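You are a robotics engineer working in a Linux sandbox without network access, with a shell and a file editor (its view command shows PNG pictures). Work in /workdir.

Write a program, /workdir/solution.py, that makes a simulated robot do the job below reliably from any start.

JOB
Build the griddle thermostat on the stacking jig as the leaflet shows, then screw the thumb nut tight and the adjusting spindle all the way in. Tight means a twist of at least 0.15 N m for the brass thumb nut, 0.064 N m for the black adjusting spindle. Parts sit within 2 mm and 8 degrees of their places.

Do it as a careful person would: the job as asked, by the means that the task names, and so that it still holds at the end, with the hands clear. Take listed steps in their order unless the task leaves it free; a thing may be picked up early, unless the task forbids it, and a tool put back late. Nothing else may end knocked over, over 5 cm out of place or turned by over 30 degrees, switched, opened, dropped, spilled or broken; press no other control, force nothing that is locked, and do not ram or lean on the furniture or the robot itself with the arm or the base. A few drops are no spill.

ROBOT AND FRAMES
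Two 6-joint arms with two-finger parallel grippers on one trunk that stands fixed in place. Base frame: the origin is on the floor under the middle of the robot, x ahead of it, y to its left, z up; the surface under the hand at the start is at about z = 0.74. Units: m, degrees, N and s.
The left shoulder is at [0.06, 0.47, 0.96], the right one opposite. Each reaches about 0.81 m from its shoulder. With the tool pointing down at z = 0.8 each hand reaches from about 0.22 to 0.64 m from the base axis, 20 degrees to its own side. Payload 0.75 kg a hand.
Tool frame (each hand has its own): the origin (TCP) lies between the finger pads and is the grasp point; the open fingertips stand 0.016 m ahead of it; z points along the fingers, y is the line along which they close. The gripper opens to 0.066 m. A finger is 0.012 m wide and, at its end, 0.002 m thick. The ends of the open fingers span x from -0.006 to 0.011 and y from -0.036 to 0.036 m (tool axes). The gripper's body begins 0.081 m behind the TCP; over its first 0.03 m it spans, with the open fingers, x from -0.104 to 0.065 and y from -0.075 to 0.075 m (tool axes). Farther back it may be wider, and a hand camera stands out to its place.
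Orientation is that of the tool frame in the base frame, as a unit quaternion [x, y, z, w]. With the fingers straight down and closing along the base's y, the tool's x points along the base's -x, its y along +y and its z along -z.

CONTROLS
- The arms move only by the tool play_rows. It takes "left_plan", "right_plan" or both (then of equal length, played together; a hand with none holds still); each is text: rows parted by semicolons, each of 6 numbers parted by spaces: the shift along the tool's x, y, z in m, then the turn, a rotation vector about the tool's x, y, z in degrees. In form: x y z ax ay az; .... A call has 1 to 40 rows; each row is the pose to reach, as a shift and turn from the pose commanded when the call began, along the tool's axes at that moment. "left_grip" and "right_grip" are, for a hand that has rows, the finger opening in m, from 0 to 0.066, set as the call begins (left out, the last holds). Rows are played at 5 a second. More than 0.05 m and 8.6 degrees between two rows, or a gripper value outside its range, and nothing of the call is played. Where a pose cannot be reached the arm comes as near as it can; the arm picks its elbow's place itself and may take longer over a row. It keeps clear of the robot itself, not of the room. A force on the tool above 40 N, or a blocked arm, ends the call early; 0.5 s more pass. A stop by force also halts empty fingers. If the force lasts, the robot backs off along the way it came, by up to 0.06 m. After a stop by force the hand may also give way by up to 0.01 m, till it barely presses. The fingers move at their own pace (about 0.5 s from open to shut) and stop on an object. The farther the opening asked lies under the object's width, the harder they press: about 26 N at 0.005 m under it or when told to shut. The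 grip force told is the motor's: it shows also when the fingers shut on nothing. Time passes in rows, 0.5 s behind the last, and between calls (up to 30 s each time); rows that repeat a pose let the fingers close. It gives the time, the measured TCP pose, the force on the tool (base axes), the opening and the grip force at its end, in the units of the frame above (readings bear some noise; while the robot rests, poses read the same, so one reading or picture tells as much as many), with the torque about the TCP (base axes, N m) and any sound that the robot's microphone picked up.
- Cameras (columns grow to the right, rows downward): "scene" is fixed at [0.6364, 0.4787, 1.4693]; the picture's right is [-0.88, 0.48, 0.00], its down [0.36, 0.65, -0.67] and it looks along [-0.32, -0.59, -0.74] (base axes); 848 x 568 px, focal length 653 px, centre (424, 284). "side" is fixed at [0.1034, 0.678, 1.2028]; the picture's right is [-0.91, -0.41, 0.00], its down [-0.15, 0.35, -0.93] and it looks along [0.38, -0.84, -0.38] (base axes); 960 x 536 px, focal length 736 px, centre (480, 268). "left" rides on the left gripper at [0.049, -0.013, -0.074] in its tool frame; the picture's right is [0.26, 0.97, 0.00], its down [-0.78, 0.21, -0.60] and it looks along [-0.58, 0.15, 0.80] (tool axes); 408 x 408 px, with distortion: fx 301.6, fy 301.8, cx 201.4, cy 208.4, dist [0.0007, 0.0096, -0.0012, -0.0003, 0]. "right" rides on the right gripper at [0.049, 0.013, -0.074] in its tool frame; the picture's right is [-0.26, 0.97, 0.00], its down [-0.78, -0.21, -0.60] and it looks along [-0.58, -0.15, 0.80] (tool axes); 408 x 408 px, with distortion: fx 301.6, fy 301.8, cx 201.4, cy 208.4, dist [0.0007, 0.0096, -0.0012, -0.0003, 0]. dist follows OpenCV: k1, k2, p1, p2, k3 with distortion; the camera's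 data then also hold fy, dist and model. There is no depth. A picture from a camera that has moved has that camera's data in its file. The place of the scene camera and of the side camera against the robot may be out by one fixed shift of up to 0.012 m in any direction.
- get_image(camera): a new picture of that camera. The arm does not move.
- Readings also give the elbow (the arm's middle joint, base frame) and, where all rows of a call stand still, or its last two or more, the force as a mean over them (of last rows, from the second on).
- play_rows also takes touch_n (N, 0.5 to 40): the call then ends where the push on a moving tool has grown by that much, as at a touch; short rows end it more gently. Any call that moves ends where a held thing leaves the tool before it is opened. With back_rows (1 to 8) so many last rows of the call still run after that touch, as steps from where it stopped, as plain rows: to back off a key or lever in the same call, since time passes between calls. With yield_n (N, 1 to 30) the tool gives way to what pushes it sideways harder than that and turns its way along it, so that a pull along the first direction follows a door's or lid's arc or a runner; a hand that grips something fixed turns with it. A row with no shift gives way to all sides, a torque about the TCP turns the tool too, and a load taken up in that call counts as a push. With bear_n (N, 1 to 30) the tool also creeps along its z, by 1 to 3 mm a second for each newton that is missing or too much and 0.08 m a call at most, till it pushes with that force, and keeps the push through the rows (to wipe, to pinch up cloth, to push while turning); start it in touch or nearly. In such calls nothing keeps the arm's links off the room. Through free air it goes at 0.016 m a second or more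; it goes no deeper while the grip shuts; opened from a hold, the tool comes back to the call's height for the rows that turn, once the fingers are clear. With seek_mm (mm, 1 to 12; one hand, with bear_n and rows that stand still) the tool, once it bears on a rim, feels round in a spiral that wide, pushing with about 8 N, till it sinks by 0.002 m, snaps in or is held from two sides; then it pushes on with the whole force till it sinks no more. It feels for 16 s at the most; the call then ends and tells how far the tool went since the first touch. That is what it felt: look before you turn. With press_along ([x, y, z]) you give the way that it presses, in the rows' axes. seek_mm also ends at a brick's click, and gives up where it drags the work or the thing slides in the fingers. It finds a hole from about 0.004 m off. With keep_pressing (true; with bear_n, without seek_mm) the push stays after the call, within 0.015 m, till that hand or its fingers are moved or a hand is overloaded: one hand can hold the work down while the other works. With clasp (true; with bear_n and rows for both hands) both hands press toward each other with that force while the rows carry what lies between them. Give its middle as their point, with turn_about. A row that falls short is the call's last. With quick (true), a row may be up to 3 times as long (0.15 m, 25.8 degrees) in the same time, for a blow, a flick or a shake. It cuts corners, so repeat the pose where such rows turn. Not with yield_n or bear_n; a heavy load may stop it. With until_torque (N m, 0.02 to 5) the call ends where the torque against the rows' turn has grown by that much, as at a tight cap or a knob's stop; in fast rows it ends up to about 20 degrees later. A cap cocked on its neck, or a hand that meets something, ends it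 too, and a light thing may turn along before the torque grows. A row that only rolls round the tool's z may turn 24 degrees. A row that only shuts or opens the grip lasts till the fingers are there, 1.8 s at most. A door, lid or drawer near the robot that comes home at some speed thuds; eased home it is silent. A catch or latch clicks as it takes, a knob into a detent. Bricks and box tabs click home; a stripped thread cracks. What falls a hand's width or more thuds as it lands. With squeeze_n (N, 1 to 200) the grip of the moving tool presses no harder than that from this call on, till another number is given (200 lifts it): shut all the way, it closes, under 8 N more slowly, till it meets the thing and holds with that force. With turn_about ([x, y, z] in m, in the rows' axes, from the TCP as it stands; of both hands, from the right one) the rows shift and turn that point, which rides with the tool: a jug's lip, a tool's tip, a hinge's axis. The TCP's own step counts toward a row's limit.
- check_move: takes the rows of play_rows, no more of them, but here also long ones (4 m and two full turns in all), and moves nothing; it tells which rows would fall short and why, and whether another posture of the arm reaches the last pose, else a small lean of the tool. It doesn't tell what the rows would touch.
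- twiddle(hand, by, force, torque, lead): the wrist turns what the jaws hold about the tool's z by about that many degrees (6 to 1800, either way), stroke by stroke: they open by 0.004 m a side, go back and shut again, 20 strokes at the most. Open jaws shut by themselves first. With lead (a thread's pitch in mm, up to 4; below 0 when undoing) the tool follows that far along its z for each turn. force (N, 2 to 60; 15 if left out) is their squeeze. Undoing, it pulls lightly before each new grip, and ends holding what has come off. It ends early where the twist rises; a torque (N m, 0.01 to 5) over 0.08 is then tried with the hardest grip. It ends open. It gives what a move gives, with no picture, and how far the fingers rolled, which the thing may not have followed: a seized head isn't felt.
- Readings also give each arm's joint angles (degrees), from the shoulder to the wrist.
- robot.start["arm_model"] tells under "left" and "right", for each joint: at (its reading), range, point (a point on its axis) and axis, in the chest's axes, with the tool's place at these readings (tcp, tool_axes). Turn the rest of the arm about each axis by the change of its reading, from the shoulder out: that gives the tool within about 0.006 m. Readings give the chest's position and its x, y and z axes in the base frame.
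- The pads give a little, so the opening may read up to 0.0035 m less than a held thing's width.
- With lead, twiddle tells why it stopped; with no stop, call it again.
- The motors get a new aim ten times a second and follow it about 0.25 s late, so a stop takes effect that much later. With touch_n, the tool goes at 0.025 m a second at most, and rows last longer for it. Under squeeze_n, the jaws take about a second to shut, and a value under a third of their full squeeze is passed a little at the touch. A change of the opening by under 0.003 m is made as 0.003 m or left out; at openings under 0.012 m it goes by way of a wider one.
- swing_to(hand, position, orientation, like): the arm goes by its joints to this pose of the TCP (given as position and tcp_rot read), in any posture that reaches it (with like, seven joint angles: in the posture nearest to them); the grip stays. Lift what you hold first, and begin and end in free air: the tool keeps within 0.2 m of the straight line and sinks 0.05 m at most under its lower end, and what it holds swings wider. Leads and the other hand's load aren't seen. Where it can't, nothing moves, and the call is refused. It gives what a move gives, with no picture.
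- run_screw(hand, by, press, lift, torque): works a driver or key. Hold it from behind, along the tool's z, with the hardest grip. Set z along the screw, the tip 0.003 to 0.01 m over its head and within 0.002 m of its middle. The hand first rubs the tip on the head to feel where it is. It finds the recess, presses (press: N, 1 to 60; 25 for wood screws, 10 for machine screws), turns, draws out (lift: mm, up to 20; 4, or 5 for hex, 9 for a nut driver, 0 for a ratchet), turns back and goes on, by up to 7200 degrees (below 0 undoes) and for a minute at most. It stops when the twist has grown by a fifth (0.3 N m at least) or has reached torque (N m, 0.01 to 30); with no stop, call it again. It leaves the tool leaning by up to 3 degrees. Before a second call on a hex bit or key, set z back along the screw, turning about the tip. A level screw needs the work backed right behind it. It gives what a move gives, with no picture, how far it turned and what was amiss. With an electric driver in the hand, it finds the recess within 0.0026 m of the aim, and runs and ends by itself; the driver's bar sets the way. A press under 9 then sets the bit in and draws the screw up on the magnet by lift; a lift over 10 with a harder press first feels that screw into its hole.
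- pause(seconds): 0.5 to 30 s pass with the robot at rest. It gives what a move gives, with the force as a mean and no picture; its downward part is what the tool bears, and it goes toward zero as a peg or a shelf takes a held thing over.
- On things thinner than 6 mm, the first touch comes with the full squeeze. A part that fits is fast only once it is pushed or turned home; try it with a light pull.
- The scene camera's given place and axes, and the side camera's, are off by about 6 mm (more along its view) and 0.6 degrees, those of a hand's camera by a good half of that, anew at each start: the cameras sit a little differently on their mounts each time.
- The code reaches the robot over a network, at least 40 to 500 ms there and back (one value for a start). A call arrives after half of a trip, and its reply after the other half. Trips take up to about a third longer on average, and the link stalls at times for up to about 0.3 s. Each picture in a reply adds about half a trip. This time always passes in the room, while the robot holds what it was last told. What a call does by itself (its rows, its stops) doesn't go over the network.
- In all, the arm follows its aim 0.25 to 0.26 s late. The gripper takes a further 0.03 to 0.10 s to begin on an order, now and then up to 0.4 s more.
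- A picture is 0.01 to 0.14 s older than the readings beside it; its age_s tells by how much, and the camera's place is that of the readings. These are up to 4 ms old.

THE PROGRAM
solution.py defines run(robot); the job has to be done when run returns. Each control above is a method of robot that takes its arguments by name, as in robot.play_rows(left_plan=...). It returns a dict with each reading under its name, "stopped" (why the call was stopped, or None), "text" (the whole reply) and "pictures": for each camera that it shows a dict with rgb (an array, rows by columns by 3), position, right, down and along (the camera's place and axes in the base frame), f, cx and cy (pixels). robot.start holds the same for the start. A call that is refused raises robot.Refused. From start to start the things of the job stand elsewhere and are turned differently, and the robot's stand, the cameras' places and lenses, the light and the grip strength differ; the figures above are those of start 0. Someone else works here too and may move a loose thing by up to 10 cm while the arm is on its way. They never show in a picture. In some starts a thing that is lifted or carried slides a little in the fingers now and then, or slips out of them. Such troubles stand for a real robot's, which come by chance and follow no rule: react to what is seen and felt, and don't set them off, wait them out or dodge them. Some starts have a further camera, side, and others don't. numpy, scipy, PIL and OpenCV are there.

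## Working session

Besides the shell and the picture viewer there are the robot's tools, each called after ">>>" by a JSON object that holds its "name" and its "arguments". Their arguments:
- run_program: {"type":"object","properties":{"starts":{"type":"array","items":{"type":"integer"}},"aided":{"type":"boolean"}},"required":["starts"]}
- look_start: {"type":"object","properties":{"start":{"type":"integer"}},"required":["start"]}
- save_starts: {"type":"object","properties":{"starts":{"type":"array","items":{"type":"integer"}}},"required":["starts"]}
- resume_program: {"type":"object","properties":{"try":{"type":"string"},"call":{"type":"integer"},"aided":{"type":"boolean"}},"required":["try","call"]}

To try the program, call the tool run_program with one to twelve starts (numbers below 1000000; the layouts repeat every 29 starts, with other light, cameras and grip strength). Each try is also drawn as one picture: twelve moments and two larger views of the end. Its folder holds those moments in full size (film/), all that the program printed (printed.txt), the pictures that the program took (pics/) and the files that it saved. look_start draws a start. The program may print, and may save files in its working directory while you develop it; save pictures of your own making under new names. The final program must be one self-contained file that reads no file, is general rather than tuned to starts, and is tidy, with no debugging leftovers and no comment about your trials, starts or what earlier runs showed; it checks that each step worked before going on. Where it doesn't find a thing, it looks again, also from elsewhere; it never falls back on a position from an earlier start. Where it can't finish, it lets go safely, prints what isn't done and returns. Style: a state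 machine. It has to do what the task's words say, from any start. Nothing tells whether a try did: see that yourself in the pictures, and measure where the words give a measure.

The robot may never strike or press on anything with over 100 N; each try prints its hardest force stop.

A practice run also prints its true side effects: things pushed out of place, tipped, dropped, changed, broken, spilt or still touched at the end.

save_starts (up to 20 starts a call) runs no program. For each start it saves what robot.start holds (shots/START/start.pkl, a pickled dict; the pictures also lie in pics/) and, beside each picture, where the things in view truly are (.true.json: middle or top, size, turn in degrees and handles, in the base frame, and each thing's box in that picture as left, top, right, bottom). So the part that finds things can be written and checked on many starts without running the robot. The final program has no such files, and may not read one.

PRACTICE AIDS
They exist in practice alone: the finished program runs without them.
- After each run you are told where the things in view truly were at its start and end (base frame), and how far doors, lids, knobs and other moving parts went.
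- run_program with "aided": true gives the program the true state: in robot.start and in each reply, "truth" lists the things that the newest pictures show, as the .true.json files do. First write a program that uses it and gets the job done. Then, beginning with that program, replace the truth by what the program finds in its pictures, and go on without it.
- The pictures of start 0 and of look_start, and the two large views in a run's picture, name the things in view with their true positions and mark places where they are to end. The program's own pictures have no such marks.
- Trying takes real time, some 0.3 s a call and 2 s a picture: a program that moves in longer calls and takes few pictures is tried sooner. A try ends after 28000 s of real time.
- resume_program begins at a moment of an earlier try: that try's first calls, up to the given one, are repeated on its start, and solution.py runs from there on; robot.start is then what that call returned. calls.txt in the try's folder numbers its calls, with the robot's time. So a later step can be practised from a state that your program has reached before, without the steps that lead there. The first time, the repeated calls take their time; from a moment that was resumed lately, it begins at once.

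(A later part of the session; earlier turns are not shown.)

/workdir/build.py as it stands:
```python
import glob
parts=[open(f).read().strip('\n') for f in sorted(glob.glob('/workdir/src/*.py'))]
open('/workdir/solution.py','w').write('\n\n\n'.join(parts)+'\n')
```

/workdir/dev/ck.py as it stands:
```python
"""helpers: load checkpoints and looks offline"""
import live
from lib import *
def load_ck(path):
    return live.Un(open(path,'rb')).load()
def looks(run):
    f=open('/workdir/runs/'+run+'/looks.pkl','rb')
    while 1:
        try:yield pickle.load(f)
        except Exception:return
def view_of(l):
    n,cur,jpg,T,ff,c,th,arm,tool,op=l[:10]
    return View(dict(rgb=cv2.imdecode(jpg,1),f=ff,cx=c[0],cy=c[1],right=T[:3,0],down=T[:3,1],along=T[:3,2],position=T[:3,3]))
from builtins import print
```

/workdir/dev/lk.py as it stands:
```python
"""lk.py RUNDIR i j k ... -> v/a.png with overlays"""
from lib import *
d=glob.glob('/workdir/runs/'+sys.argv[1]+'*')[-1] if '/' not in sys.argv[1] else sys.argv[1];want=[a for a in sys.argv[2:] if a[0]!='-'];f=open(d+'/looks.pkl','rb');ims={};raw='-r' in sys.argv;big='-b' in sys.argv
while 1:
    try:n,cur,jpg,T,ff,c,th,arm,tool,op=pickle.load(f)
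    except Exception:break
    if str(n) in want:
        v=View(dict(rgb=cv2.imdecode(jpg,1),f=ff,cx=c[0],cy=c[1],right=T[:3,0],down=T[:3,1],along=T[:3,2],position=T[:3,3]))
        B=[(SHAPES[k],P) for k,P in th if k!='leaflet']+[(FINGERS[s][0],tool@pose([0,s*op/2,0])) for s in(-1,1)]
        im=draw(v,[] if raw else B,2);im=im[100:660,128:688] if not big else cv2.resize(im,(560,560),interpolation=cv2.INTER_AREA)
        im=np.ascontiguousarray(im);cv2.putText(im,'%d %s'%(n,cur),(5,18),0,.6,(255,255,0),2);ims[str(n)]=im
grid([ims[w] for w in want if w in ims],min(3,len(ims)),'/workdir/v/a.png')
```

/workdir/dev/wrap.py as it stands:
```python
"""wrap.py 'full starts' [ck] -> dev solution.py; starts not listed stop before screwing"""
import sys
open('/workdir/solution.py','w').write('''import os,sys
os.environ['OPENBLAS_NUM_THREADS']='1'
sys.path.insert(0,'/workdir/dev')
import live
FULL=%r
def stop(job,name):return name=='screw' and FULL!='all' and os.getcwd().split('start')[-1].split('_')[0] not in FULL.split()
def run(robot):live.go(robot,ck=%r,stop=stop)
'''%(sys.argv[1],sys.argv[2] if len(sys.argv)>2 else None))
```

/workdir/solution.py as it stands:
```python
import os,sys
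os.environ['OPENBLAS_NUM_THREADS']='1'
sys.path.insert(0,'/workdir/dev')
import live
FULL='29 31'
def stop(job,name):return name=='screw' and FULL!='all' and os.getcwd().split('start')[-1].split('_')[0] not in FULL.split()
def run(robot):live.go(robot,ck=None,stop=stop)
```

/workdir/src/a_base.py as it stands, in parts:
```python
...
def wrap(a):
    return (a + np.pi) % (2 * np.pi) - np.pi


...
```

>>> {"name": "run_program", "arguments": {"starts": [29,31,33,34,37,38,39,55]}}

```text
start 29: the program ran to its end; ended at 1546 s after 638 calls; force stops 0; side effects: none; picture: runs/026_start29/film.png
truly, at the start (base frame, m): stud bracket middle [0.36, -0.109, 0.762], turned -14.0 degrees; grey bimetal strip middle [0.43, 0.177, 0.762], turned -90.0 degrees; brown ceramic tube middle [0.395, -0.013, 0.753], turned -175.0 degrees; white ceramic ring middle [0.549, -0.11, 0.744], turned 30.0 degrees; brass contact spring middle [0.472, 0.184, 0.762], turned -90.0 degrees; white ceramic ring middle [0.366, -0.159, 0.744], turned 169.0 degrees; copper contact spring middle [0.319, 0.043, 0.746], turned 100.0 degrees; white ceramic ring middle [0.385, -0.309, 0.744], turned -8.0 degrees; steel top bridge middle [0.456, -0.235, 0.763], turned -88.0 degrees; brass thumb nut middle [0.587, -0.242, 0.746], turned -34.0 degrees; black adjusting spindle middle [0.528, 0.043, 0.749], turned 97.0 degrees; leaflet middle [0.712, 0.025, 0.873], turned -89.0 degrees
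truly, at the end (base frame, m): stud bracket middle [0.515, -0.026, 0.765], turned -116.0 degrees; grey bimetal strip middle [0.5, -0.022, 0.765], turned -116.0 degrees; brown ceramic tube middle [0.517, -0.009, 0.765], turned 64.0 degrees; white ceramic ring middle [0.525, -0.013, 0.765], turned 67.0 degrees; brass contact spring middle [0.514, -0.016, 0.766], turned -116.0 degrees; white ceramic ring middle [0.509, -0.005, 0.765], turned 64.0 degrees; copper contact spring middle [0.518, -0.023, 0.766], turned -116.0 degrees; white ceramic ring middle [0.517, -0.009, 0.765], turned -116.0 degrees; steel top bridge middle [0.522, -0.042, 0.766], turned -116.0 degrees; brass thumb nut middle [0.537, -0.019, 0.764], turned 63.0 degrees; black adjusting spindle middle [0.5, 0.077, 0.749], turned -75.0 degrees
left ['nut', 'spindle'] n 638 cpu 109 repeats {'0locate': 2, '0plan': 2, '0pick': 2, '0route': 2, '6locate': 2, '6plan': 2, '6pick': 2, '6route': 2, '6thread': 2, '9check': 11, '9screw': 10, '9stroke': 22}

start 31: the program ran to its end; ended at 1236 s after 342 calls; force stops 0; side effects: none; picture: runs/026_start31/film.png
truly, at the start (base frame, m): stud bracket middle [0.294, -0.009, 0.762], turned -78.0 degrees; grey bimetal strip middle [0.48, 0.177, 0.762], turned -90.0 degrees; brown ceramic tube middle [0.337, -0.104, 0.753], turned -9.0 degrees; white ceramic ring middle [0.432, -0.106, 0.744], turned 156.0 degrees; brass contact spring middle [0.522, 0.184, 0.762], turned -90.0 degrees; white ceramic ring middle [0.574, -0.345, 0.744], turned -7.0 degrees; copper contact spring middle [0.407, 0.078, 0.746], turned 101.0 degrees; white ceramic ring middle [0.631, -0.171, 0.744], turned -107.0 degrees; steel top bridge middle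 [0.526, -0.233, 0.763], turned -86.0 degrees; brass thumb nut middle [0.475, -0.059, 0.746], turned -174.0 degrees; black adjusting spindle middle [0.394, -0.2, 0.749], turned -9.0 degrees
truly, at the end (base frame, m): stud bracket middle [0.542, -0.025, 0.776], turned -91.0 degrees; grey bimetal strip middle [0.482, 0.181, 0.762], turned -90.0 degrees; brown ceramic tube middle [0.337, -0.104, 0.753], turned -9.0 degrees; white ceramic ring middle [0.432, -0.106, 0.744], turned 156.0 degrees; brass contact spring middle [0.522, 0.184, 0.762], turned -90.0 degrees; white ceramic ring middle [0.574, -0.345, 0.744], turned -7.0 degrees; copper contact spring middle [0.407, 0.078, 0.746], turned 101.0 degrees; white ceramic ring middle [0.631, -0.171, 0.744], turned -107.0 degrees; steel top bridge middle [0.526, -0.233, 0.763], turned -86.0 degrees; brass thumb nut middle [0.475, -0.059, 0.746], turned -174.0 degrees; black adjusting spindle middle [0.394, -0.2, 0.749], turned -9.0 degrees
left ['bimetal', 'tube', 'ring', 'brass', 'ring', 'copper', 'ring', 'bridge', 'nut', 'spindle'] n 342 cpu 572 repeats {'0survey_parts': 2, '1locate': 10, '1plan': 10, '1pick': 10, '1recover': 10}

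start 33: the program ran to its end; ended at 993 s after 531 calls; force stops 0; side effects: none; picture: runs/026_start33/film.png
truly, at the start (base frame, m): stud bracket middle [0.586, -0.26, 0.762], turned 76.0 degrees; grey bimetal strip middle [0.43, 0.177, 0.762], turned -90.0 degrees; brown ceramic tube middle [0.381, -0.347, 0.753], turned 25.0 degrees; white ceramic ring middle [0.305, 0.015, 0.744], turned 142.0 degrees; brass contact spring middle [0.472, 0.184, 0.762], turned -90.0 degrees; white ceramic ring middle [0.371, -0.246, 0.744], turned 19.0 degrees; copper contact spring middle [0.327, 0.108, 0.746], turned 133.0 degrees; white ceramic ring middle [0.416, 0.038, 0.744], turned -12.0 degrees; steel top bridge middle [0.462, -0.236, 0.763], turned -81.0 degrees; brass thumb nut middle [0.387, -0.131, 0.746], turned 86.0 degrees; black adjusting spindle middle [0.587, -0.004, 0.749], turned -158.0 degrees; leaflet middle [0.753, -0.029, 0.873], turned -90.0 degrees
truly, at the end (base frame, m): stud bracket middle [0.492, -0.025, 0.776], turned -90.0 degrees; grey bimetal strip middle [0.492, -0.03, 0.761], turned -90.0 degrees; brown ceramic tube middle [0.389, 0.038, 0.746], turned -172.0 degrees; white ceramic ring middle [0.492, -0.011, 0.762], turned 54.0 degrees; brass contact spring middle [0.491, -0.019, 0.771], turned -90.0 degrees; white ceramic ring middle [0.491, -0.01, 0.771], turned -142.0 degrees; copper contact spring middle [0.492, -0.021, 0.778], turned -88.0 degrees; white ceramic ring middle [0.491, -0.009, 0.78], turned -24.0 degrees; steel top bridge middle [0.491, -0.038, 0.79], turned -90.0 degrees; brass thumb nut middle [0.492, -0.009, 0.799], turned -94.0 degrees; black adjusting spindle middle [0.587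, -0.004, 0.749], turned -158.0 degrees; leaflet middle [0.753, -0.029, 0.873], turned -90.0 degrees
left ['nut', 'spindle'] n 531 cpu 91 repeats {'4route': 2, '4thread': 2, '4lower': 2, '6route': 2, '6thread': 2, '6lower': 2}

start 34: the program ran to its end; ended at 1128 s after 481 calls; force stops 0; side effects: none; picture: runs/026_start34/film.png
truly, at the start (base frame, m): stud bracket middle [0.592, -0.081, 0.762], turned 64.0 degrees; grey bimetal strip middle [0.43, 0.177, 0.762], turned -90.0 degrees; brown ceramic tube middle [0.551, -0.008, 0.753], turned 59.0 degrees; white ceramic ring middle [0.402, 0.024, 0.744], turned -170.0 degrees; brass contact spring middle [0.472, 0.184, 0.762], turned -90.0 degrees; white ceramic ring middle [0.268, -0.145, 0.744], turned 34.0 degrees; copper contact spring middle [0.563, 0.187, 0.746], turned -69.0 degrees; white ceramic ring middle [0.306, -0.074, 0.744], turned -63.0 degrees; steel top bridge middle [0.458, -0.242, 0.763], turned -89.0 degrees; brass thumb nut middle [0.286, -0.214, 0.746], turned -144.0 degrees; black adjusting spindle middle [0.419, -0.156, 0.749], turned -176.0 degrees
truly, at the end (base frame, m): stud bracket middle [0.491, -0.025, 0.776], turned -90.0 degrees; grey bimetal strip middle [0.492, -0.029, 0.761], turned -89.0 degrees; brown ceramic tube middle [0.491, -0.009, 0.77], turned 55.0 degrees; white ceramic ring middle [0.491, -0.009, 0.771], turned 137.0 degrees; brass contact spring middle [0.491, -0.017, 0.771], turned -88.0 degrees; white ceramic ring middle [0.491, -0.009, 0.78], turned -48.0 degrees; copper contact spring middle [0.491, -0.021, 0.778], turned -88.0 degrees; white ceramic ring middle [0.491, -0.009, 0.762], turned -125.0 degrees; steel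 top bridge middle [0.491, -0.038, 0.79], turned -90.0 degrees; brass thumb nut middle [0.492, -0.009, 0.799], turned 40.0 degrees; black adjusting spindle middle [0.419, -0.156, 0.749], turned -176.0 degrees; leaflet middle [0.774, -0.03, 0.873], turned -83.0 degrees
left ['nut', 'spindle'] n 481 cpu 94 repeats {'0locate': 2, '0plan': 2, '0pick': 2, '0route': 2}

start 37: the program ran to its end; ended at 949 s after 445 calls; force stops 0; side effects: none; picture: runs/026_start37/film.png
truly, at the start (base frame, m): stud bracket middle [0.347, -0.066, 0.762], turned -30.0 degrees; grey bimetal strip middle [0.43, 0.177, 0.762], turned -90.0 degrees; brown ceramic tube middle [0.436, 0.023, 0.746], turned -129.0 degrees; white ceramic ring middle [0.613, -0.359, 0.744], turned -144.0 degrees; brass contact spring middle [0.472, 0.184, 0.762], turned -90.0 degrees; white ceramic ring middle [0.548, -0.111, 0.744], turned 23.0 degrees; copper contact spring middle [0.334, 0.099, 0.746], turned -83.0 degrees; white ceramic ring middle [0.547, 0.067, 0.744], turned -105.0 degrees; steel top bridge middle [0.476, -0.227, 0.763], turned -100.0 degrees; brass thumb nut middle [0.279, -0.327, 0.746], turned 148.0 degrees; black adjusting spindle middle [0.488, 0.096, 0.752], turned -75.0 degrees; leaflet middle [0.695, 0.007, 0.873], turned -93.0 degrees
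truly, at the end (base frame, m): stud bracket middle [0.492, -0.025, 0.776], turned -90.0 degrees; grey bimetal strip middle [0.492, -0.03, 0.761], turned -90.0 degrees; brown ceramic tube middle [0.492, -0.01, 0.77], turned 122.0 degrees; white ceramic ring middle [0.492, -0.01, 0.762], turned -162.0 degrees; brass contact spring middle [0.492, -0.017, 0.771], turned -90.0 degrees; white ceramic ring middle [0.492, -0.009, 0.78], turned 45.0 degrees; copper contact spring middle [0.492, -0.021, 0.778], turned -89.0 degrees; white ceramic ring middle [0.492, -0.01, 0.771], turned -98.0 degrees; steel top bridge middle [0.492, -0.038, 0.79], turned -90.0 degrees; brass thumb nut middle [0.492, -0.009, 0.799], turned -100.0 degrees; black adjusting spindle middle [0.488, 0.096, 0.752], turned -75.0 degrees; leaflet middle [0.695, 0.007, 0.873], turned -93.0 degrees
left ['nut', 'spindle'] n 445 cpu 108 repeats {}

start 38: the simulator could not run this start; take another

start 39: the program ran to its end; ended at 1054 s after 514 calls; force stops 0; side effects: none; picture: runs/026_start39/film.png
truly, at the start (base frame, m): stud bracket middle [0.591, 0.043, 0.762], turned -127.0 degrees; grey bimetal strip middle [0.43, 0.127, 0.762], turned -90.0 degrees; brown ceramic tube middle [0.336, -0.057, 0.753], turned -95.0 degrees; white ceramic ring middle [0.392, -0.013, 0.744], turned 58.0 degrees; brass contact spring middle [0.472, 0.134, 0.762], turned -90.0 degrees; white ceramic ring middle [0.263, -0.148, 0.744], turned -51.0 degrees; copper contact spring middle [0.514, 0.129, 0.761], turned -90.0 degrees; white ceramic ring middle [0.28, -0.286, 0.744], turned -9.0 degrees; steel top bridge middle [0.505, -0.267, 0.752], turned -72.0 degrees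; brass thumb nut middle [0.54, -0.162, 0.746], turned -7.0 degrees; black adjusting spindle middle [0.432, -0.39, 0.749], turned 125.0 degrees; leaflet middle [0.761, -0.079, 0.873], turned -94.0 degrees
truly, at the end (base frame, m): stud bracket middle [0.491, -0.075, 0.776], turned -90.0 degrees; grey bimetal strip middle [0.492, -0.079, 0.761], turned -91.0 degrees; brown ceramic tube middle [0.491, -0.059, 0.77], turned 102.0 degrees; white ceramic ring middle [0.491, -0.058, 0.78], turned -42.0 degrees; brass contact spring middle [0.491, -0.067, 0.771], turned -88.0 degrees; white ceramic ring middle [0.491, -0.058, 0.771], turned -149.0 degrees; copper contact spring middle [0.492, -0.071, 0.778], turned -87.0 degrees; white ceramic ring middle [0.492, -0.059, 0.762], turned 144.0 degrees; steel top bridge middle [0.491, -0.088, 0.79], turned -90.0 degrees; brass thumb nut middle [0.492, -0.059, 0.799], turned -68.0 degrees; black adjusting spindle middle [0.432, -0.39, 0.749], turned 125.0 degrees; leaflet middle [0.761, -0.079, 0.873], turned -94.0 degrees
left ['nut', 'spindle'] n 514 cpu 103 repeats {'1locate': 2, '1plan': 2, '1pick': 2, '1route': 3, '1thread': 2, '1lower': 2, '3locate': 2, '3plan': 2, '3pick': 2}

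start 55: the simulator could not run this start; take another
```

```bash
cd /workdir
ls -la --time-style=full-iso runs/026_start*/log.txt runs/026_start*/solution.py | awk '{print $7,$9}' | cut -c1-8,19-; grep -h shifts runs/026_start*/log.txt; awk '/== screw/{f++} f>=1' runs/026_start29/log.txt | cut -c1-200 | head -60
```

```text
<any output was lost: the command ran, but nothing it printed to stdout or stderr could be saved (most likely the disk is full: No space left on device)>
```

```bash
df -h /workdir /tmp 2>&1 | head; du -sh /workdir/runs /workdir/shots /tmp 2>/dev/null
```

```text
<any output was lost: the command ran, but nothing it printed to stdout or stderr could be saved (most likely the disk is full: No space left on device)>
```

```bash
rm -f /workdir/runs/024_start29/ck*.pkl /workdir/runs/024_start30/ck*.pkl; df -h /workdir /tmp; du -sh /workdir/* /tmp/* 2>/dev/null | sort -h | tail -8; du -sh /workdir/runs/* | sort -h | tail -30
```

```text
Filesystem      Size  Used Avail Use% Mounted on
/dev/vda        252G   82G   46M 100% /
/dev/vda        252G   82G   46M 100% /
8.0K	/tmp/line_io_timeout_responses
124K	/workdir/src_024
128K	/workdir/src
2.0M	/workdir/start0
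29M	/workdir/v
117M	/workdir/dev
224M	/workdir/shots
80G	/workdir/runs
20M	/workdir/runs/023_start14
20M	/workdir/runs/023_start19
20M	/workdir/runs/023_start23
20M	/workdir/runs/023_start26
20M	/workdir/runs/023_start8
21M	/workdir/runs/017_start0
21M	/workdir/runs/023_start0
21M	/workdir/runs/023_start10
21M	/workdir/runs/023_start15
21M	/workdir/runs/023_start2
21M	/workdir/runs/023_start21
21M	/workdir/runs/023_start7
22M	/workdir/runs/025_start1
22M	/workdir/runs/025_start29
22M	/workdir/runs/025_start30
25M	/workdir/runs/009_start6
25M	/workdir/runs/014_start0
26M	/workdir/runs/009_start0
46M	/workdir/runs/008_start6
47M	/workdir/runs/008_start0
53M	/workdir/runs/026_start31
56M	/workdir/runs/024_start30
56M	/workdir/runs/026_start37
61M	/workdir/runs/026_start34
64M	/workdir/runs/026_start33
66M	/workdir/runs/026_start39
76M	/workdir/runs/024_start29
97M	/workdir/runs/026_start29
31G	/workdir/runs/026_start55
48G	/workdir/runs/026_start38
```

```bash
cd /workdir/runs; for d in 026_start38 026_start55; do du -sh $d/* | sort -h | tail -4; ls $d | wc -l; done; ps aux --sort=-%cpu | head -5 | cut -c1-200
```

```text
396K	026_start38/ck99_pick.pkl
5.5M	026_start38/looks.pkl
21M	026_start38/pics
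48G	026_start38/log.txt
15
396K	026_start55/ck76_thread.pkl
5.6M	026_start55/looks.pkl
24M	026_start55/pics
31G	026_start55/log.txt
35
USER       PID %CPU %MEM    VSZ   RSS TTY      STAT START   TIME COMMAND
root      5320  0.4  0.0      0     0 ?        I    19:03   0:26 [kdamond.0]
root         1  0.2  0.3  65996 13536 ?        S<Ll 12:21   1:18 /process_api --firecracker-init --addr 0.0.0.0:2024 --max-ws-buffer-size 32768 --block-local-connections --log-vsock-port 5002 --contro
root      6200  0.1  0.0      0     0 ?        I    20:28   0:00 [kworker/u8:1-flush-254:0]
```

```bash
cd /workdir/runs; for d in 026_start38 026_start55; do truncate -s 60000 $d/log.txt; done; df -h /workdir | tail -1; for d in 026_start38 026_start55; do echo $d; uniq $d/log.txt | grep -v "^    look" | awk '{k=$1$2; c[k]++; if(c[k]<40)print}' | grep -n "" | cut -c1-190 | awk '/Stuck|reach|recover|give_up/{n++} n<9' | tail -22; done
```

```text
/dev/vda        252G  3.1G   79G   4% /
026_start38
80:== recover n239 t727 cpu96 bimetal 
81:== choose n239 t727 cpu96 bimetal 
82:== survey_parts n239 t727 cpu96 bimetal 
83:survey_parts: row 1 steps farther than a row can; nothing moved
84:== recover n239 t727 cpu96 bimetal 
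85:== choose n239 t727 cpu96 bimetal 
86:== survey_parts n239 t727 cpu96 bimetal 
87:survey_parts: row 1 steps farther than a row can; nothing moved
88:== recover n239 t727 cpu96 bimetal 
89:== choose n239 t727 cpu96 bimetal 
90:== give_up n239 t727 cpu96 bimetal 
91:Not done: bimetal, tube, ring, brass, ring, copper, ring, bridge, nut, spindle
92:== finish n239 t727 cpu96 bimetal 
93:finish: row 1 steps farther than a row can; nothing moved
94:== recover n239 t727 cpu97 bimetal 
95:== choose n239 t727 cpu97 bimetal 
96:== give_up n239 t727 cpu97 bimetal 
97:Not done: bimetal, tube, ring, brass, ring, copper, ring, bridge, nut, spindle
98:== finish n239 t727 cpu97 bimetal 
99:finish: row 1 steps farther than a row can; nothing moved
100:== recover n239 t727 cpu97 bimetal 
101:== choose n239 t727 cpu97 bimetal 
026_start55
220:== survey_parts n348 t769 cpu83 ring ring
221:survey_parts: row 1 steps farther than a row can; nothing moved
222:== recover n348 t769 cpu84 ring ring
223:== choose n348 t769 cpu84 ring ring
224:== survey_parts n348 t769 cpu84 ring ring
225:survey_parts: row 1 steps farther than a row can; nothing moved
226:== recover n348 t769 cpu84 ring ring
227:== choose n348 t769 cpu84 ring ring
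228:== survey_parts n348 t769 cpu84 ring ring
229:survey_parts: row 1 steps farther than a row can; nothing moved
230:== recover n348 t769 cpu84 ring ring
231:== choose n348 t769 cpu84 ring ring
232:== give_up n348 t769 cpu84 ring ring
233:Not done: ring, bridge, nut, spindle
234:== finish n348 t769 cpu84 ring ring
235:finish: row 1 steps farther than a row can; nothing moved
236:== recover n348 t769 cpu84 ring ring
237:== choose n348 t769 cpu84 ring ring
238:== give_up n348 t769 cpu84 ring ring
239:Not done: ring, bridge, nut, spindle
240:== finish n348 t769 cpu84 ring ring
241:finish: row 1 steps farther than a row can; nothing moved
```

```bash
cd /workdir; ls -la --time-style=full-iso runs/026_start*/looks.pkl | awk '{print $7,$9}' | cut -c1-8,19-; grep -h shifts runs/026_start*/log.txt; for d in 38 55; do echo; n=$(grep -n -m1 "steps farther" runs/026_start$d/log.txt | cut -d: -f1); sed -n "$((n-14)),$((n+1))p" runs/026_start$d/log.txt | cut -c1-230; done; head -30 runs/026_start38/log.txt | cut -c1-330
```

```text
20:17:41 runs/026_start29/looks.pkl
20:01:05 runs/026_start31/looks.pkl
19:55:29 runs/026_start33/looks.pkl
19:54:47 runs/026_start34/looks.pkl
19:52:53 runs/026_start37/looks.pkl
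19:45:08 runs/026_start38/looks.pkl
19:53:18 runs/026_start39/looks.pkl
19:48:42 runs/026_start55/looks.pkl
   shifts ['[-7.4 -0.8 -1.2]', '[-12.4 0.3 0.1]'] bases ['[5.0 0.3 -0.5]', '[2.3 -2.3 -0.3]']
   shifts ['[-0.6 -3.1 3.3]', '[-2.8 0.3 -4.1]'] bases ['[0.2 -1.1 1.3]', '[-1.3 2.5 -4.8]']
   shifts ['[-0.1 -2.0 -1.0]', '[7.7 1.2 -3.1]'] bases ['[-3.7 -1.7 -0.3]', '[2.7 2.1 -1.0]']
   shifts ['[-0.2 -6.3 4.6]', '[-2.3 -6.2 0.5]'] bases ['[1.1 1.4 2.8]', '[-0.7 -0.4 -2.1]']
   shifts ['[-6.8 6.6 2.5]', '[-7.2 -0.5 -1.5]'] bases ['[1.1 3.8 1.1]', '[-0.7 -4.9 -0.9]']
   shifts ['[0.6 -3.7 -1.5]', '[-0.6 0.6 1.5]'] bases ['[-0.3 -2.0 -0.4]', '[-1.8 2.5 1.4]']
   shifts ['[-12.0 -3.4 -3.2]', '[4.2 2.3 -0.4]'] bases ['[-7.8 -1.9 -1.2]', '[6.2 1.4 1.9]']
   shifts ['[-0.8 6.3 -3.6]', '[-2.5 10.5 -2.5]'] bases ['[1.2 -3.6 -3.1]', '[-0.1 0.7 -1.4]']

    look 105 l cam [0.0 0.0 0.0 0.0 0.0 0.0] part [0.0 0.0 0.0 0.0 0.0 0.0] 
    look 106 r cam [-0.1 0.3 0.3 -0.1 -0.1 0.0] part [0.0 0.0 0.0 0.0 0.0 0.0] 
    look 107 r cam [0.2 -0.2 -0.1 -0.0 0.0 0.0] part [0.0 0.0 0.0 0.0 0.0 0.0] 
     finds [493.5 -29.9 764.4] y-93 t71 c0.13 e-0.62 w-0.56 | [495.3 -27.6 764.4] y89 t36 c0.10 e-0.65 w-0.58 | [495.5 -29.1 763.8] y-93 t36 c0.14 e-0.66 w-0.59
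   find 1 in 3 :  0.4s
== survey_parts n149 t432 cpu59 bimetal 
   find 10 in 16 : brass [474.4 185.9 763.0] y-90 t0; copper [568.4 -45.0 746.1] y105 t4; ring [340.6 17.5 745.3] y6 t2; ring [476.7 71.6 743.3] y153 t179; ring [593.7 -122.0 744.1] y2 t0; tube [417.4 -36.5 753.1] y3 t0; bridge [4
   find 1 in 19 :  1.1s
   find 1 in 22 :  1.2s
   find 1 in 25 :  1.3s
   find 1 in 28 :  1.6s
   find 1 in 31 :  2.1s
== choose n217 t666 cpu95 bimetal 
== survey_parts n217 t666 cpu95 bimetal 
survey_parts: row 1 steps farther than a row can; nothing moved
== recover n239 t727 cpu96 bimetal 

    look 171 r cam [0.3 -0.1 -0.1 0.0 0.0 0.0] part [-0.0 -0.0 0.0 0.0 0.0 -0.0] tube 0.30 brass 0.33 ring 0.18 *coppe 0.83
    glide n333 r err [-0.3 0.3 3.5 -0.1 0.1 -0.1] F [-2.0 -2.2 5.7] op 14.7 ease 42
    look 172 r cam [0.8 -0.9 -3.0 -0.0 0.4 -0.0] part [-0.0 -0.1 -0.0 0.0 0.4 -0.2] ring 0.28 *coppe 0.77
    glide n336 r err [0.0 -0.0 2.3 -0.1 -0.0 0.1] F [-0.6 -0.3 -1.5] op 21.7 ease 41
== check n336 t741 cpu82 copper copper
    look 173 r cam [0.2 0.7 1.2 -0.1 -0.1 -0.0] part [0.1 -0.5 0.6 0.1 -0.1 -0.1] bimet 0.27 *coppe 0.82
    look 174 r cam [0.2 -0.1 0.2 -0.0 -0.0 0.0] part [0.0 -0.0 -0.1 -0.5 -2.7 0.0] *coppe 0.71
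CHECK copper match 0.82 [ 0.07 -0.58  0.49 -0.33 -2.81 -0.01]
== choose n339 t746 cpu83 ring copper
== locate n339 t746 cpu83 ring ring
    look 175 l cam [-0.0 -0.0 -0.0 0.0 -0.0 0.0] part [0.0 0.0 0.0 0.0 0.0 0.0] 
    look 176 l cam [-0.0 -0.0 0.0 0.0 -0.0 0.0] part [0.0 0.0 0.0 0.0 0.0 0.0] 
     finds [204.9 395.0 751.0] y90 t91 c-0.16 e0.33 w0.22 | [205.5 394.3 751.1] y-16 t86 c-0.16 e0.31 w0.16
   find 1 in 2 :  0.1s
locate: row 1 steps farther than a row can; nothing moved
== recover n348 t769 cpu83 ring ring
== start n0 t0 cpu1 bracket 
== survey_fixtures n2 t2 cpu1 bracket 
   find 1 in 18 : jig [494.9 -23.3 759.8] y-90 t0 3.3s
   find 1 in 18 : leaflet [764.4 -10.0 873.0] y-91 t0 1.2s
   find 2 in 18 : rack [474.3 176.8 748.9] y-90 t0; tray [495.4 -227.5 755.1] y-90 t0 4.3s
   shifts ['[0.6 -3.7 -1.5]', '[-0.6 0.6 1.5]'] bases ['[-0.3 -2.0 -0.4]', '[-1.8 2.5 1.4]']
== survey_parts n47 t162 cpu20 bracket 
   find 11 in 22 : brass [474.1 185.7 763.2] y-90 t0; bimetal [432.1 179.0 762.2] y-90 t0; ring [593.6 -122.0 744.1] y-3 t1; copper [568.5 -45.1 745.9] y105 t3; ring [476.6 72.5 744.1] y-6 t0; ring [340.5 18.1 744.1] y-3 t1; bracket [316.9 -189.3 762.3] y34 t1; tube [417.5 -36.6 753.0] y-10 t0; bridge [466.1 -233.2 763.1] y-80 t
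== choose n56 t187 cpu49 bracket 
== locate n56 t187 cpu49 bracket bracket
    look 77 r cam [-0.2 -0.1 0.0 -0.0 0.1 -0.0] part [0.0 0.0 0.0 0.0 0.0 0.0] 
    look 78 r cam [-0.2 0.1 -0.0 0.0 -0.0 -0.0] part [0.0 0.0 0.0 0.0 0.0 0.0] 
     finds [317.2 -189.4 762.2] y34 t0 c0.81 e0.74 w1.09 | [317.2 -189.4 762.2] y34 t0 c0.81 e0.73 w1.08 | [317.0 -189.4 762.7] y34 t0 c0.81 e0.75 w1.07
   find 1 in 2 : bracket [317.2 -189.4 762.2] y34 t0 1.2s
    look 79 r cam [-0.2 -0.1 -0.2 -0.1 -0.0 -0.0] part [0.0 0.0 0.0 0.0 0.0 0.0] 
    look 80 r cam [-0.2 0.0 0.1 0.0 0.0 0.0] part [0.0 0.0 0.0 0.0 0.0 0.0] 
== plan n61 t232 cpu51 bracket bracket
   carry goal right score -0.6 tip [0.0 0.0 20.0] z [-0.12  0.21 -0.97] w6 to [495.0 -6.9 754.0] y-90
== pick n61 t232 cpu52 bracket bracket
    glide n63 r err [0.1 -0.3 -0.0 -0.1 0.1 0.3] F [-1.0 0.4 -0.6] op 15.2 ease 43
    look 81 r cam [-0.1 -0.1 -0.1 -0.0 -0.0 -0.0] part [-0.1 -0.1 0.0 -0.0 0.0 -0.1] bridg 0.32 *brack 0.62
    glide n65 r err [-0.8 -0.2 -0.9 -0.0 0.3 0.4] F [0.1 1.1 -0.9] op 15.2 ease 42
    look 82 r cam [0.2 0.1 -0.1 -0.0 -0.1 0.0] part [-0.1 -0.1 0.0 -0.0 0.1 0.0] *brack 0.53
    glide n67 r err [-0.2 1.0 0.1 0.2 0.2 0.3] F [1.5 2.1 -1.1] op 15.2 ease 42
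    glide n68 r err [-0.2 -0.1 -0.3 -0.1 0.1 0.0] F [-1.0 -1.2 -0.5] op 15.2 ease 41
    glide n70 r err [0.8 -0.4 -1.1 -0.1 -0.0 -0.1] F [4.0 2.4 -1.3] op 4.2 ease 43
    look 83 r cam [-0.1 -0.1 -0.1 0.0 0.0 -0.0] part [-0.3 -0.2 -0.1 0.5 0.2 -0.7] *brack 0.69
== route n71 t251 cpu52 bracket bracket
   carry goal right score -0.9 tip [-0.2 0.4 19.4] z [-0.11  0.21 -0.97] w6 to [495.0 -6.9 754.0] y-90
== thread n71 t251 cpu52 bracket bracket
```

```bash
cd /workdir; awk '/== screw/{f++} f>=1' runs/026_start29/log.txt | cut -c1-170 | head -50
```

```text
== screw n504 t1093 cpu97 nut nut
    glide n506 r err [0.9 0.2 -3.3 -0.1 0.2 -0.2] F [5.0 2.7 0.2] op 32.6 ease 12
    look 232 r cam [0.7 -0.6 -0.5 -0.2 0.1 0.1] part [0.0 0.0 -0.2 0.2 0.0 -0.0] *nut 0.78
    glide n508 r err [0.1 -0.8 -2.0 -0.1 0.1 -0.0] F [0.2 0.6 2.4] op 32.6 ease 13
    look 233 r cam [0.3 -0.1 0.3 -0.1 0.0 0.0] part [0.0 0.0 0.0 0.1 -0.1 -0.0] *nut 0.78
    glide n510 r err [-0.7 -0.7 -2.0 -0.0 0.2 0.0] F [1.4 0.1 -1.3] op 32.6 ease 13
    glide n511 r err [0.8 0.0 -0.8 0.0 -0.2 -0.0] F [8.9 5.4 -1.0] op 32.6 ease 13
   STROKE n514 turns 0.34 h 38.31 stops 0 F[-4.4 -9.7 2.0] Mz 0.227 grip 25.2 op 22.1
   STROKE n517 turns 0.68 h 37.95 stops 0 F[-6.3 -10.8 2.3] Mz 0.252 grip 25.6 op 22.9
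   STROKE n520 turns 1.02 h 37.63 stops 0 F[-3.5 -9.9 1.5] Mz 0.230 grip 26.2 op 22.1
   STROKE n523 turns 1.37 h 37.32 stops 0 F[-6.2 -10.3 2.3] Mz 0.239 grip 25.5 op 22.7
   STROKE n526 turns 1.71 h 36.98 stops 0 F[-6.2 -11.1 3.6] Mz 0.253 grip 24.6 op 22.2
   STROKE n529 turns 2.05 h 36.65 stops 0 F[-5.2 -11.8 2.1] Mz 0.244 grip 24.1 op 22.1
   STROKE n532 turns 2.39 h 36.34 stops 0 F[-6.7 -11.1 1.8] Mz 0.279 grip 27.2 op 22.9
   STROKE n535 turns 2.73 h 35.97 stops 0 F[-5.5 -10.6 2.8] Mz 0.235 grip 25.4 op 22.1
   STROKE n538 turns 3.08 h 35.60 stops 0 F[-6.1 -12.1 2.1] Mz 0.232 grip 25.5 op 22.7
   STROKE n541 turns 3.42 h 35.28 stops 0 F[-6.9 -11.0 3.0] Mz 0.228 grip 26.1 op 22.4
   STROKE n544 turns 3.76 h 35.03 stops 0 F[-5.7 -10.7 2.0] Mz 0.246 grip 24.5 op 22.1
   STROKE n547 turns 4.10 h 34.72 stops 0 F[-5.0 -10.0 2.7] Mz 0.217 grip 26.0 op 22.9
   STROKE n550 turns 4.44 h 34.30 stops 0 F[-2.8 -7.1 1.8] Mz 0.153 grip 25.1 op 22.1
   STROKE n553 turns 4.78 h 33.91 stops 0 F[-5.4 -9.6 2.1] Mz 0.256 grip 25.9 op 22.7
   STROKE n556 turns 5.13 h 33.66 stops 0 F[-6.1 -10.4 2.4] Mz 0.249 grip 24.8 op 22.2
   STROKE n559 turns 5.47 h 33.41 stops 0 F[-4.6 -9.8 2.1] Mz 0.209 grip 24.4 op 22.1
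   STROKE n562 turns 5.81 h 33.15 stops 0 F[-5.6 -11.8 2.8] Mz 0.222 grip 23.8 op 22.2
   STROKE n565 turns 6.15 h 32.81 stops 0 F[-5.1 -9.7 2.4] Mz 0.281 grip 23.6 op 22.1
   !! n566 stopped in row 11 (right hand): the torque grew by the amount asked; the commanded pose is now the measured one ['stopped in row 11 (right hand): the torque gr
   STROKE n569 turns 6.22 h 32.71 stops 1 F[0.6 0.8 -1.8] Mz 0.014 grip 23.3 op 22.1
   !! n570 stopped in row 15 (right hand): the torque grew by the amount asked; the commanded pose is now the measured one ['stopped in row 15 (right hand): the torque gr
   STROKE n573 turns 6.35 h 32.67 stops 2 F[2.2 2.0 -0.1] Mz 0.008 grip 23.7 op 22.1
   !! n574 stopped in row 25 (right hand): the held thing left the tool; the commanded pose is now the measured one ['stopped in row 25 (right hand): the held thing left 
   STROKE n577 turns 6.64 h 32.79 stops 2 F[-2.9 -4.6 -0.1] Mz 0.132 grip 18.9 op 0.0
   !! n578 stopped in row 19 (right hand): the held thing left the tool; the commanded pose is now the measured one ['stopped in row 19 (right hand): the held thing left 
    glide n582 r err [-2.4 0.0 -26.8 -1.4 0.6 -0.4] F [12.6 13.6 -18.1] op 35.0 ease 13
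   STROKE n582 turns 6.82 h 32.61 stops 2 F[-1.1 -0.1 -1.2] Mz 0.009 grip 9.6 op 0.0
== check n582 t1423 cpu102 nut nut
    look 256 r cam [0.1 0.2 -0.3 -0.0 -0.0 0.0] part [0.0 0.0 -0.0 -0.0 0.0 0.0] spind 0.13 brack 0.13 ring 0.28 bridg 0.22 *nut 0.23
    glide n584 r err [2.3 -1.7 1.0 -0.2 -0.3 -0.3] F [0.6 0.1 -4.2] op 33.0 ease 13
    look 257 r cam [0.5 0.5 0.4 0.1 -0.1 -0.0] part [0.0 0.0 -0.0 -0.0 0.0 0.0] brack 0.12 bimet 0.24 ring 0.04 brass 0.17 ring 0.13 coppe 0.19 ring 0.26 bridg 0.26 *nut 
CHECK nut match 0.25 [-0.07  0.18 -5.99  0.21  0.04  0.5 ]
== screw n586 t1430 cpu103 nut nut
    glide n588 r err [0.5 -0.8 0.3 -0.1 -0.0 0.2] F [1.6 0.8 -2.5] op 34.1 ease 13
    look 258 r cam [0.3 -0.1 0.0 -0.0 -0.0 0.1] part [-0.0 -0.0 0.0 0.0 -0.0 0.0] brack 0.08 ring 0.23 coppe 0.16 ring 0.08 bridg 0.14 *nut 0.15
== check n589 t1437 cpu103 nut nut
    look 259 r cam [0.0 0.0 0.1 0.0 -0.0 0.0] part [-0.0 -0.0 -0.0 0.0 -0.0 0.0] brack 0.07 ring 0.27 coppe 0.21 ring 0.07 bridg 0.11 *nut 0.14
    look 260 r cam [-0.1 0.1 0.1 0.0 0.0 -0.0] part [-0.2 0.3 -1.8 -1.4 -0.2 0.0] brack 0.13 bimet 0.17 ring 0.05 brass 0.18 ring 0.14 coppe 0.22 ring 0.21 bridg 0.23 *nu
CHECK nut match 0.34 [-0.27  0.43 -7.84 -1.15 -0.15  0.5 ]
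== screw n592 t1443 cpu103 nut nut
    glide n594 r err [0.2 -0.6 1.1 -0.1 0.1 -0.3] F [3.2 1.3 -1.9] op 34.1 ease 13
    look 261 r cam [0.2 -0.3 -0.0 -0.0 0.0 0.1] part [-0.0 -0.0 0.0 0.0 0.0 0.0] brack 0.10 ring 0.17 coppe 0.20 ring 0.07 bridg 0.15 *nut 0.15
== check n595 t1449 cpu104 nut nut
```

```bash
cd /workdir/dev && export OPENBLAS_NUM_THREADS=1 && python3 lk.py 026_start29 251 252 253 254 255 256; grep -h "n574\|n578" ../runs/026_start29/log.txt | cut -c1-400
```

```text
   !! n574 stopped in row 25 (right hand): the held thing left the tool; the commanded pose is now the measured one ['stopped in row 25 (right hand): the held thing left the tool; the commanded pose is now the measured one']
   !! n578 stopped in row 19 (right hand): the held thing left the tool; the commanded pose is now the measured one ['stopped in row 19 (right hand): the held thing left the tool; the commanded pose is now the measured one']
```

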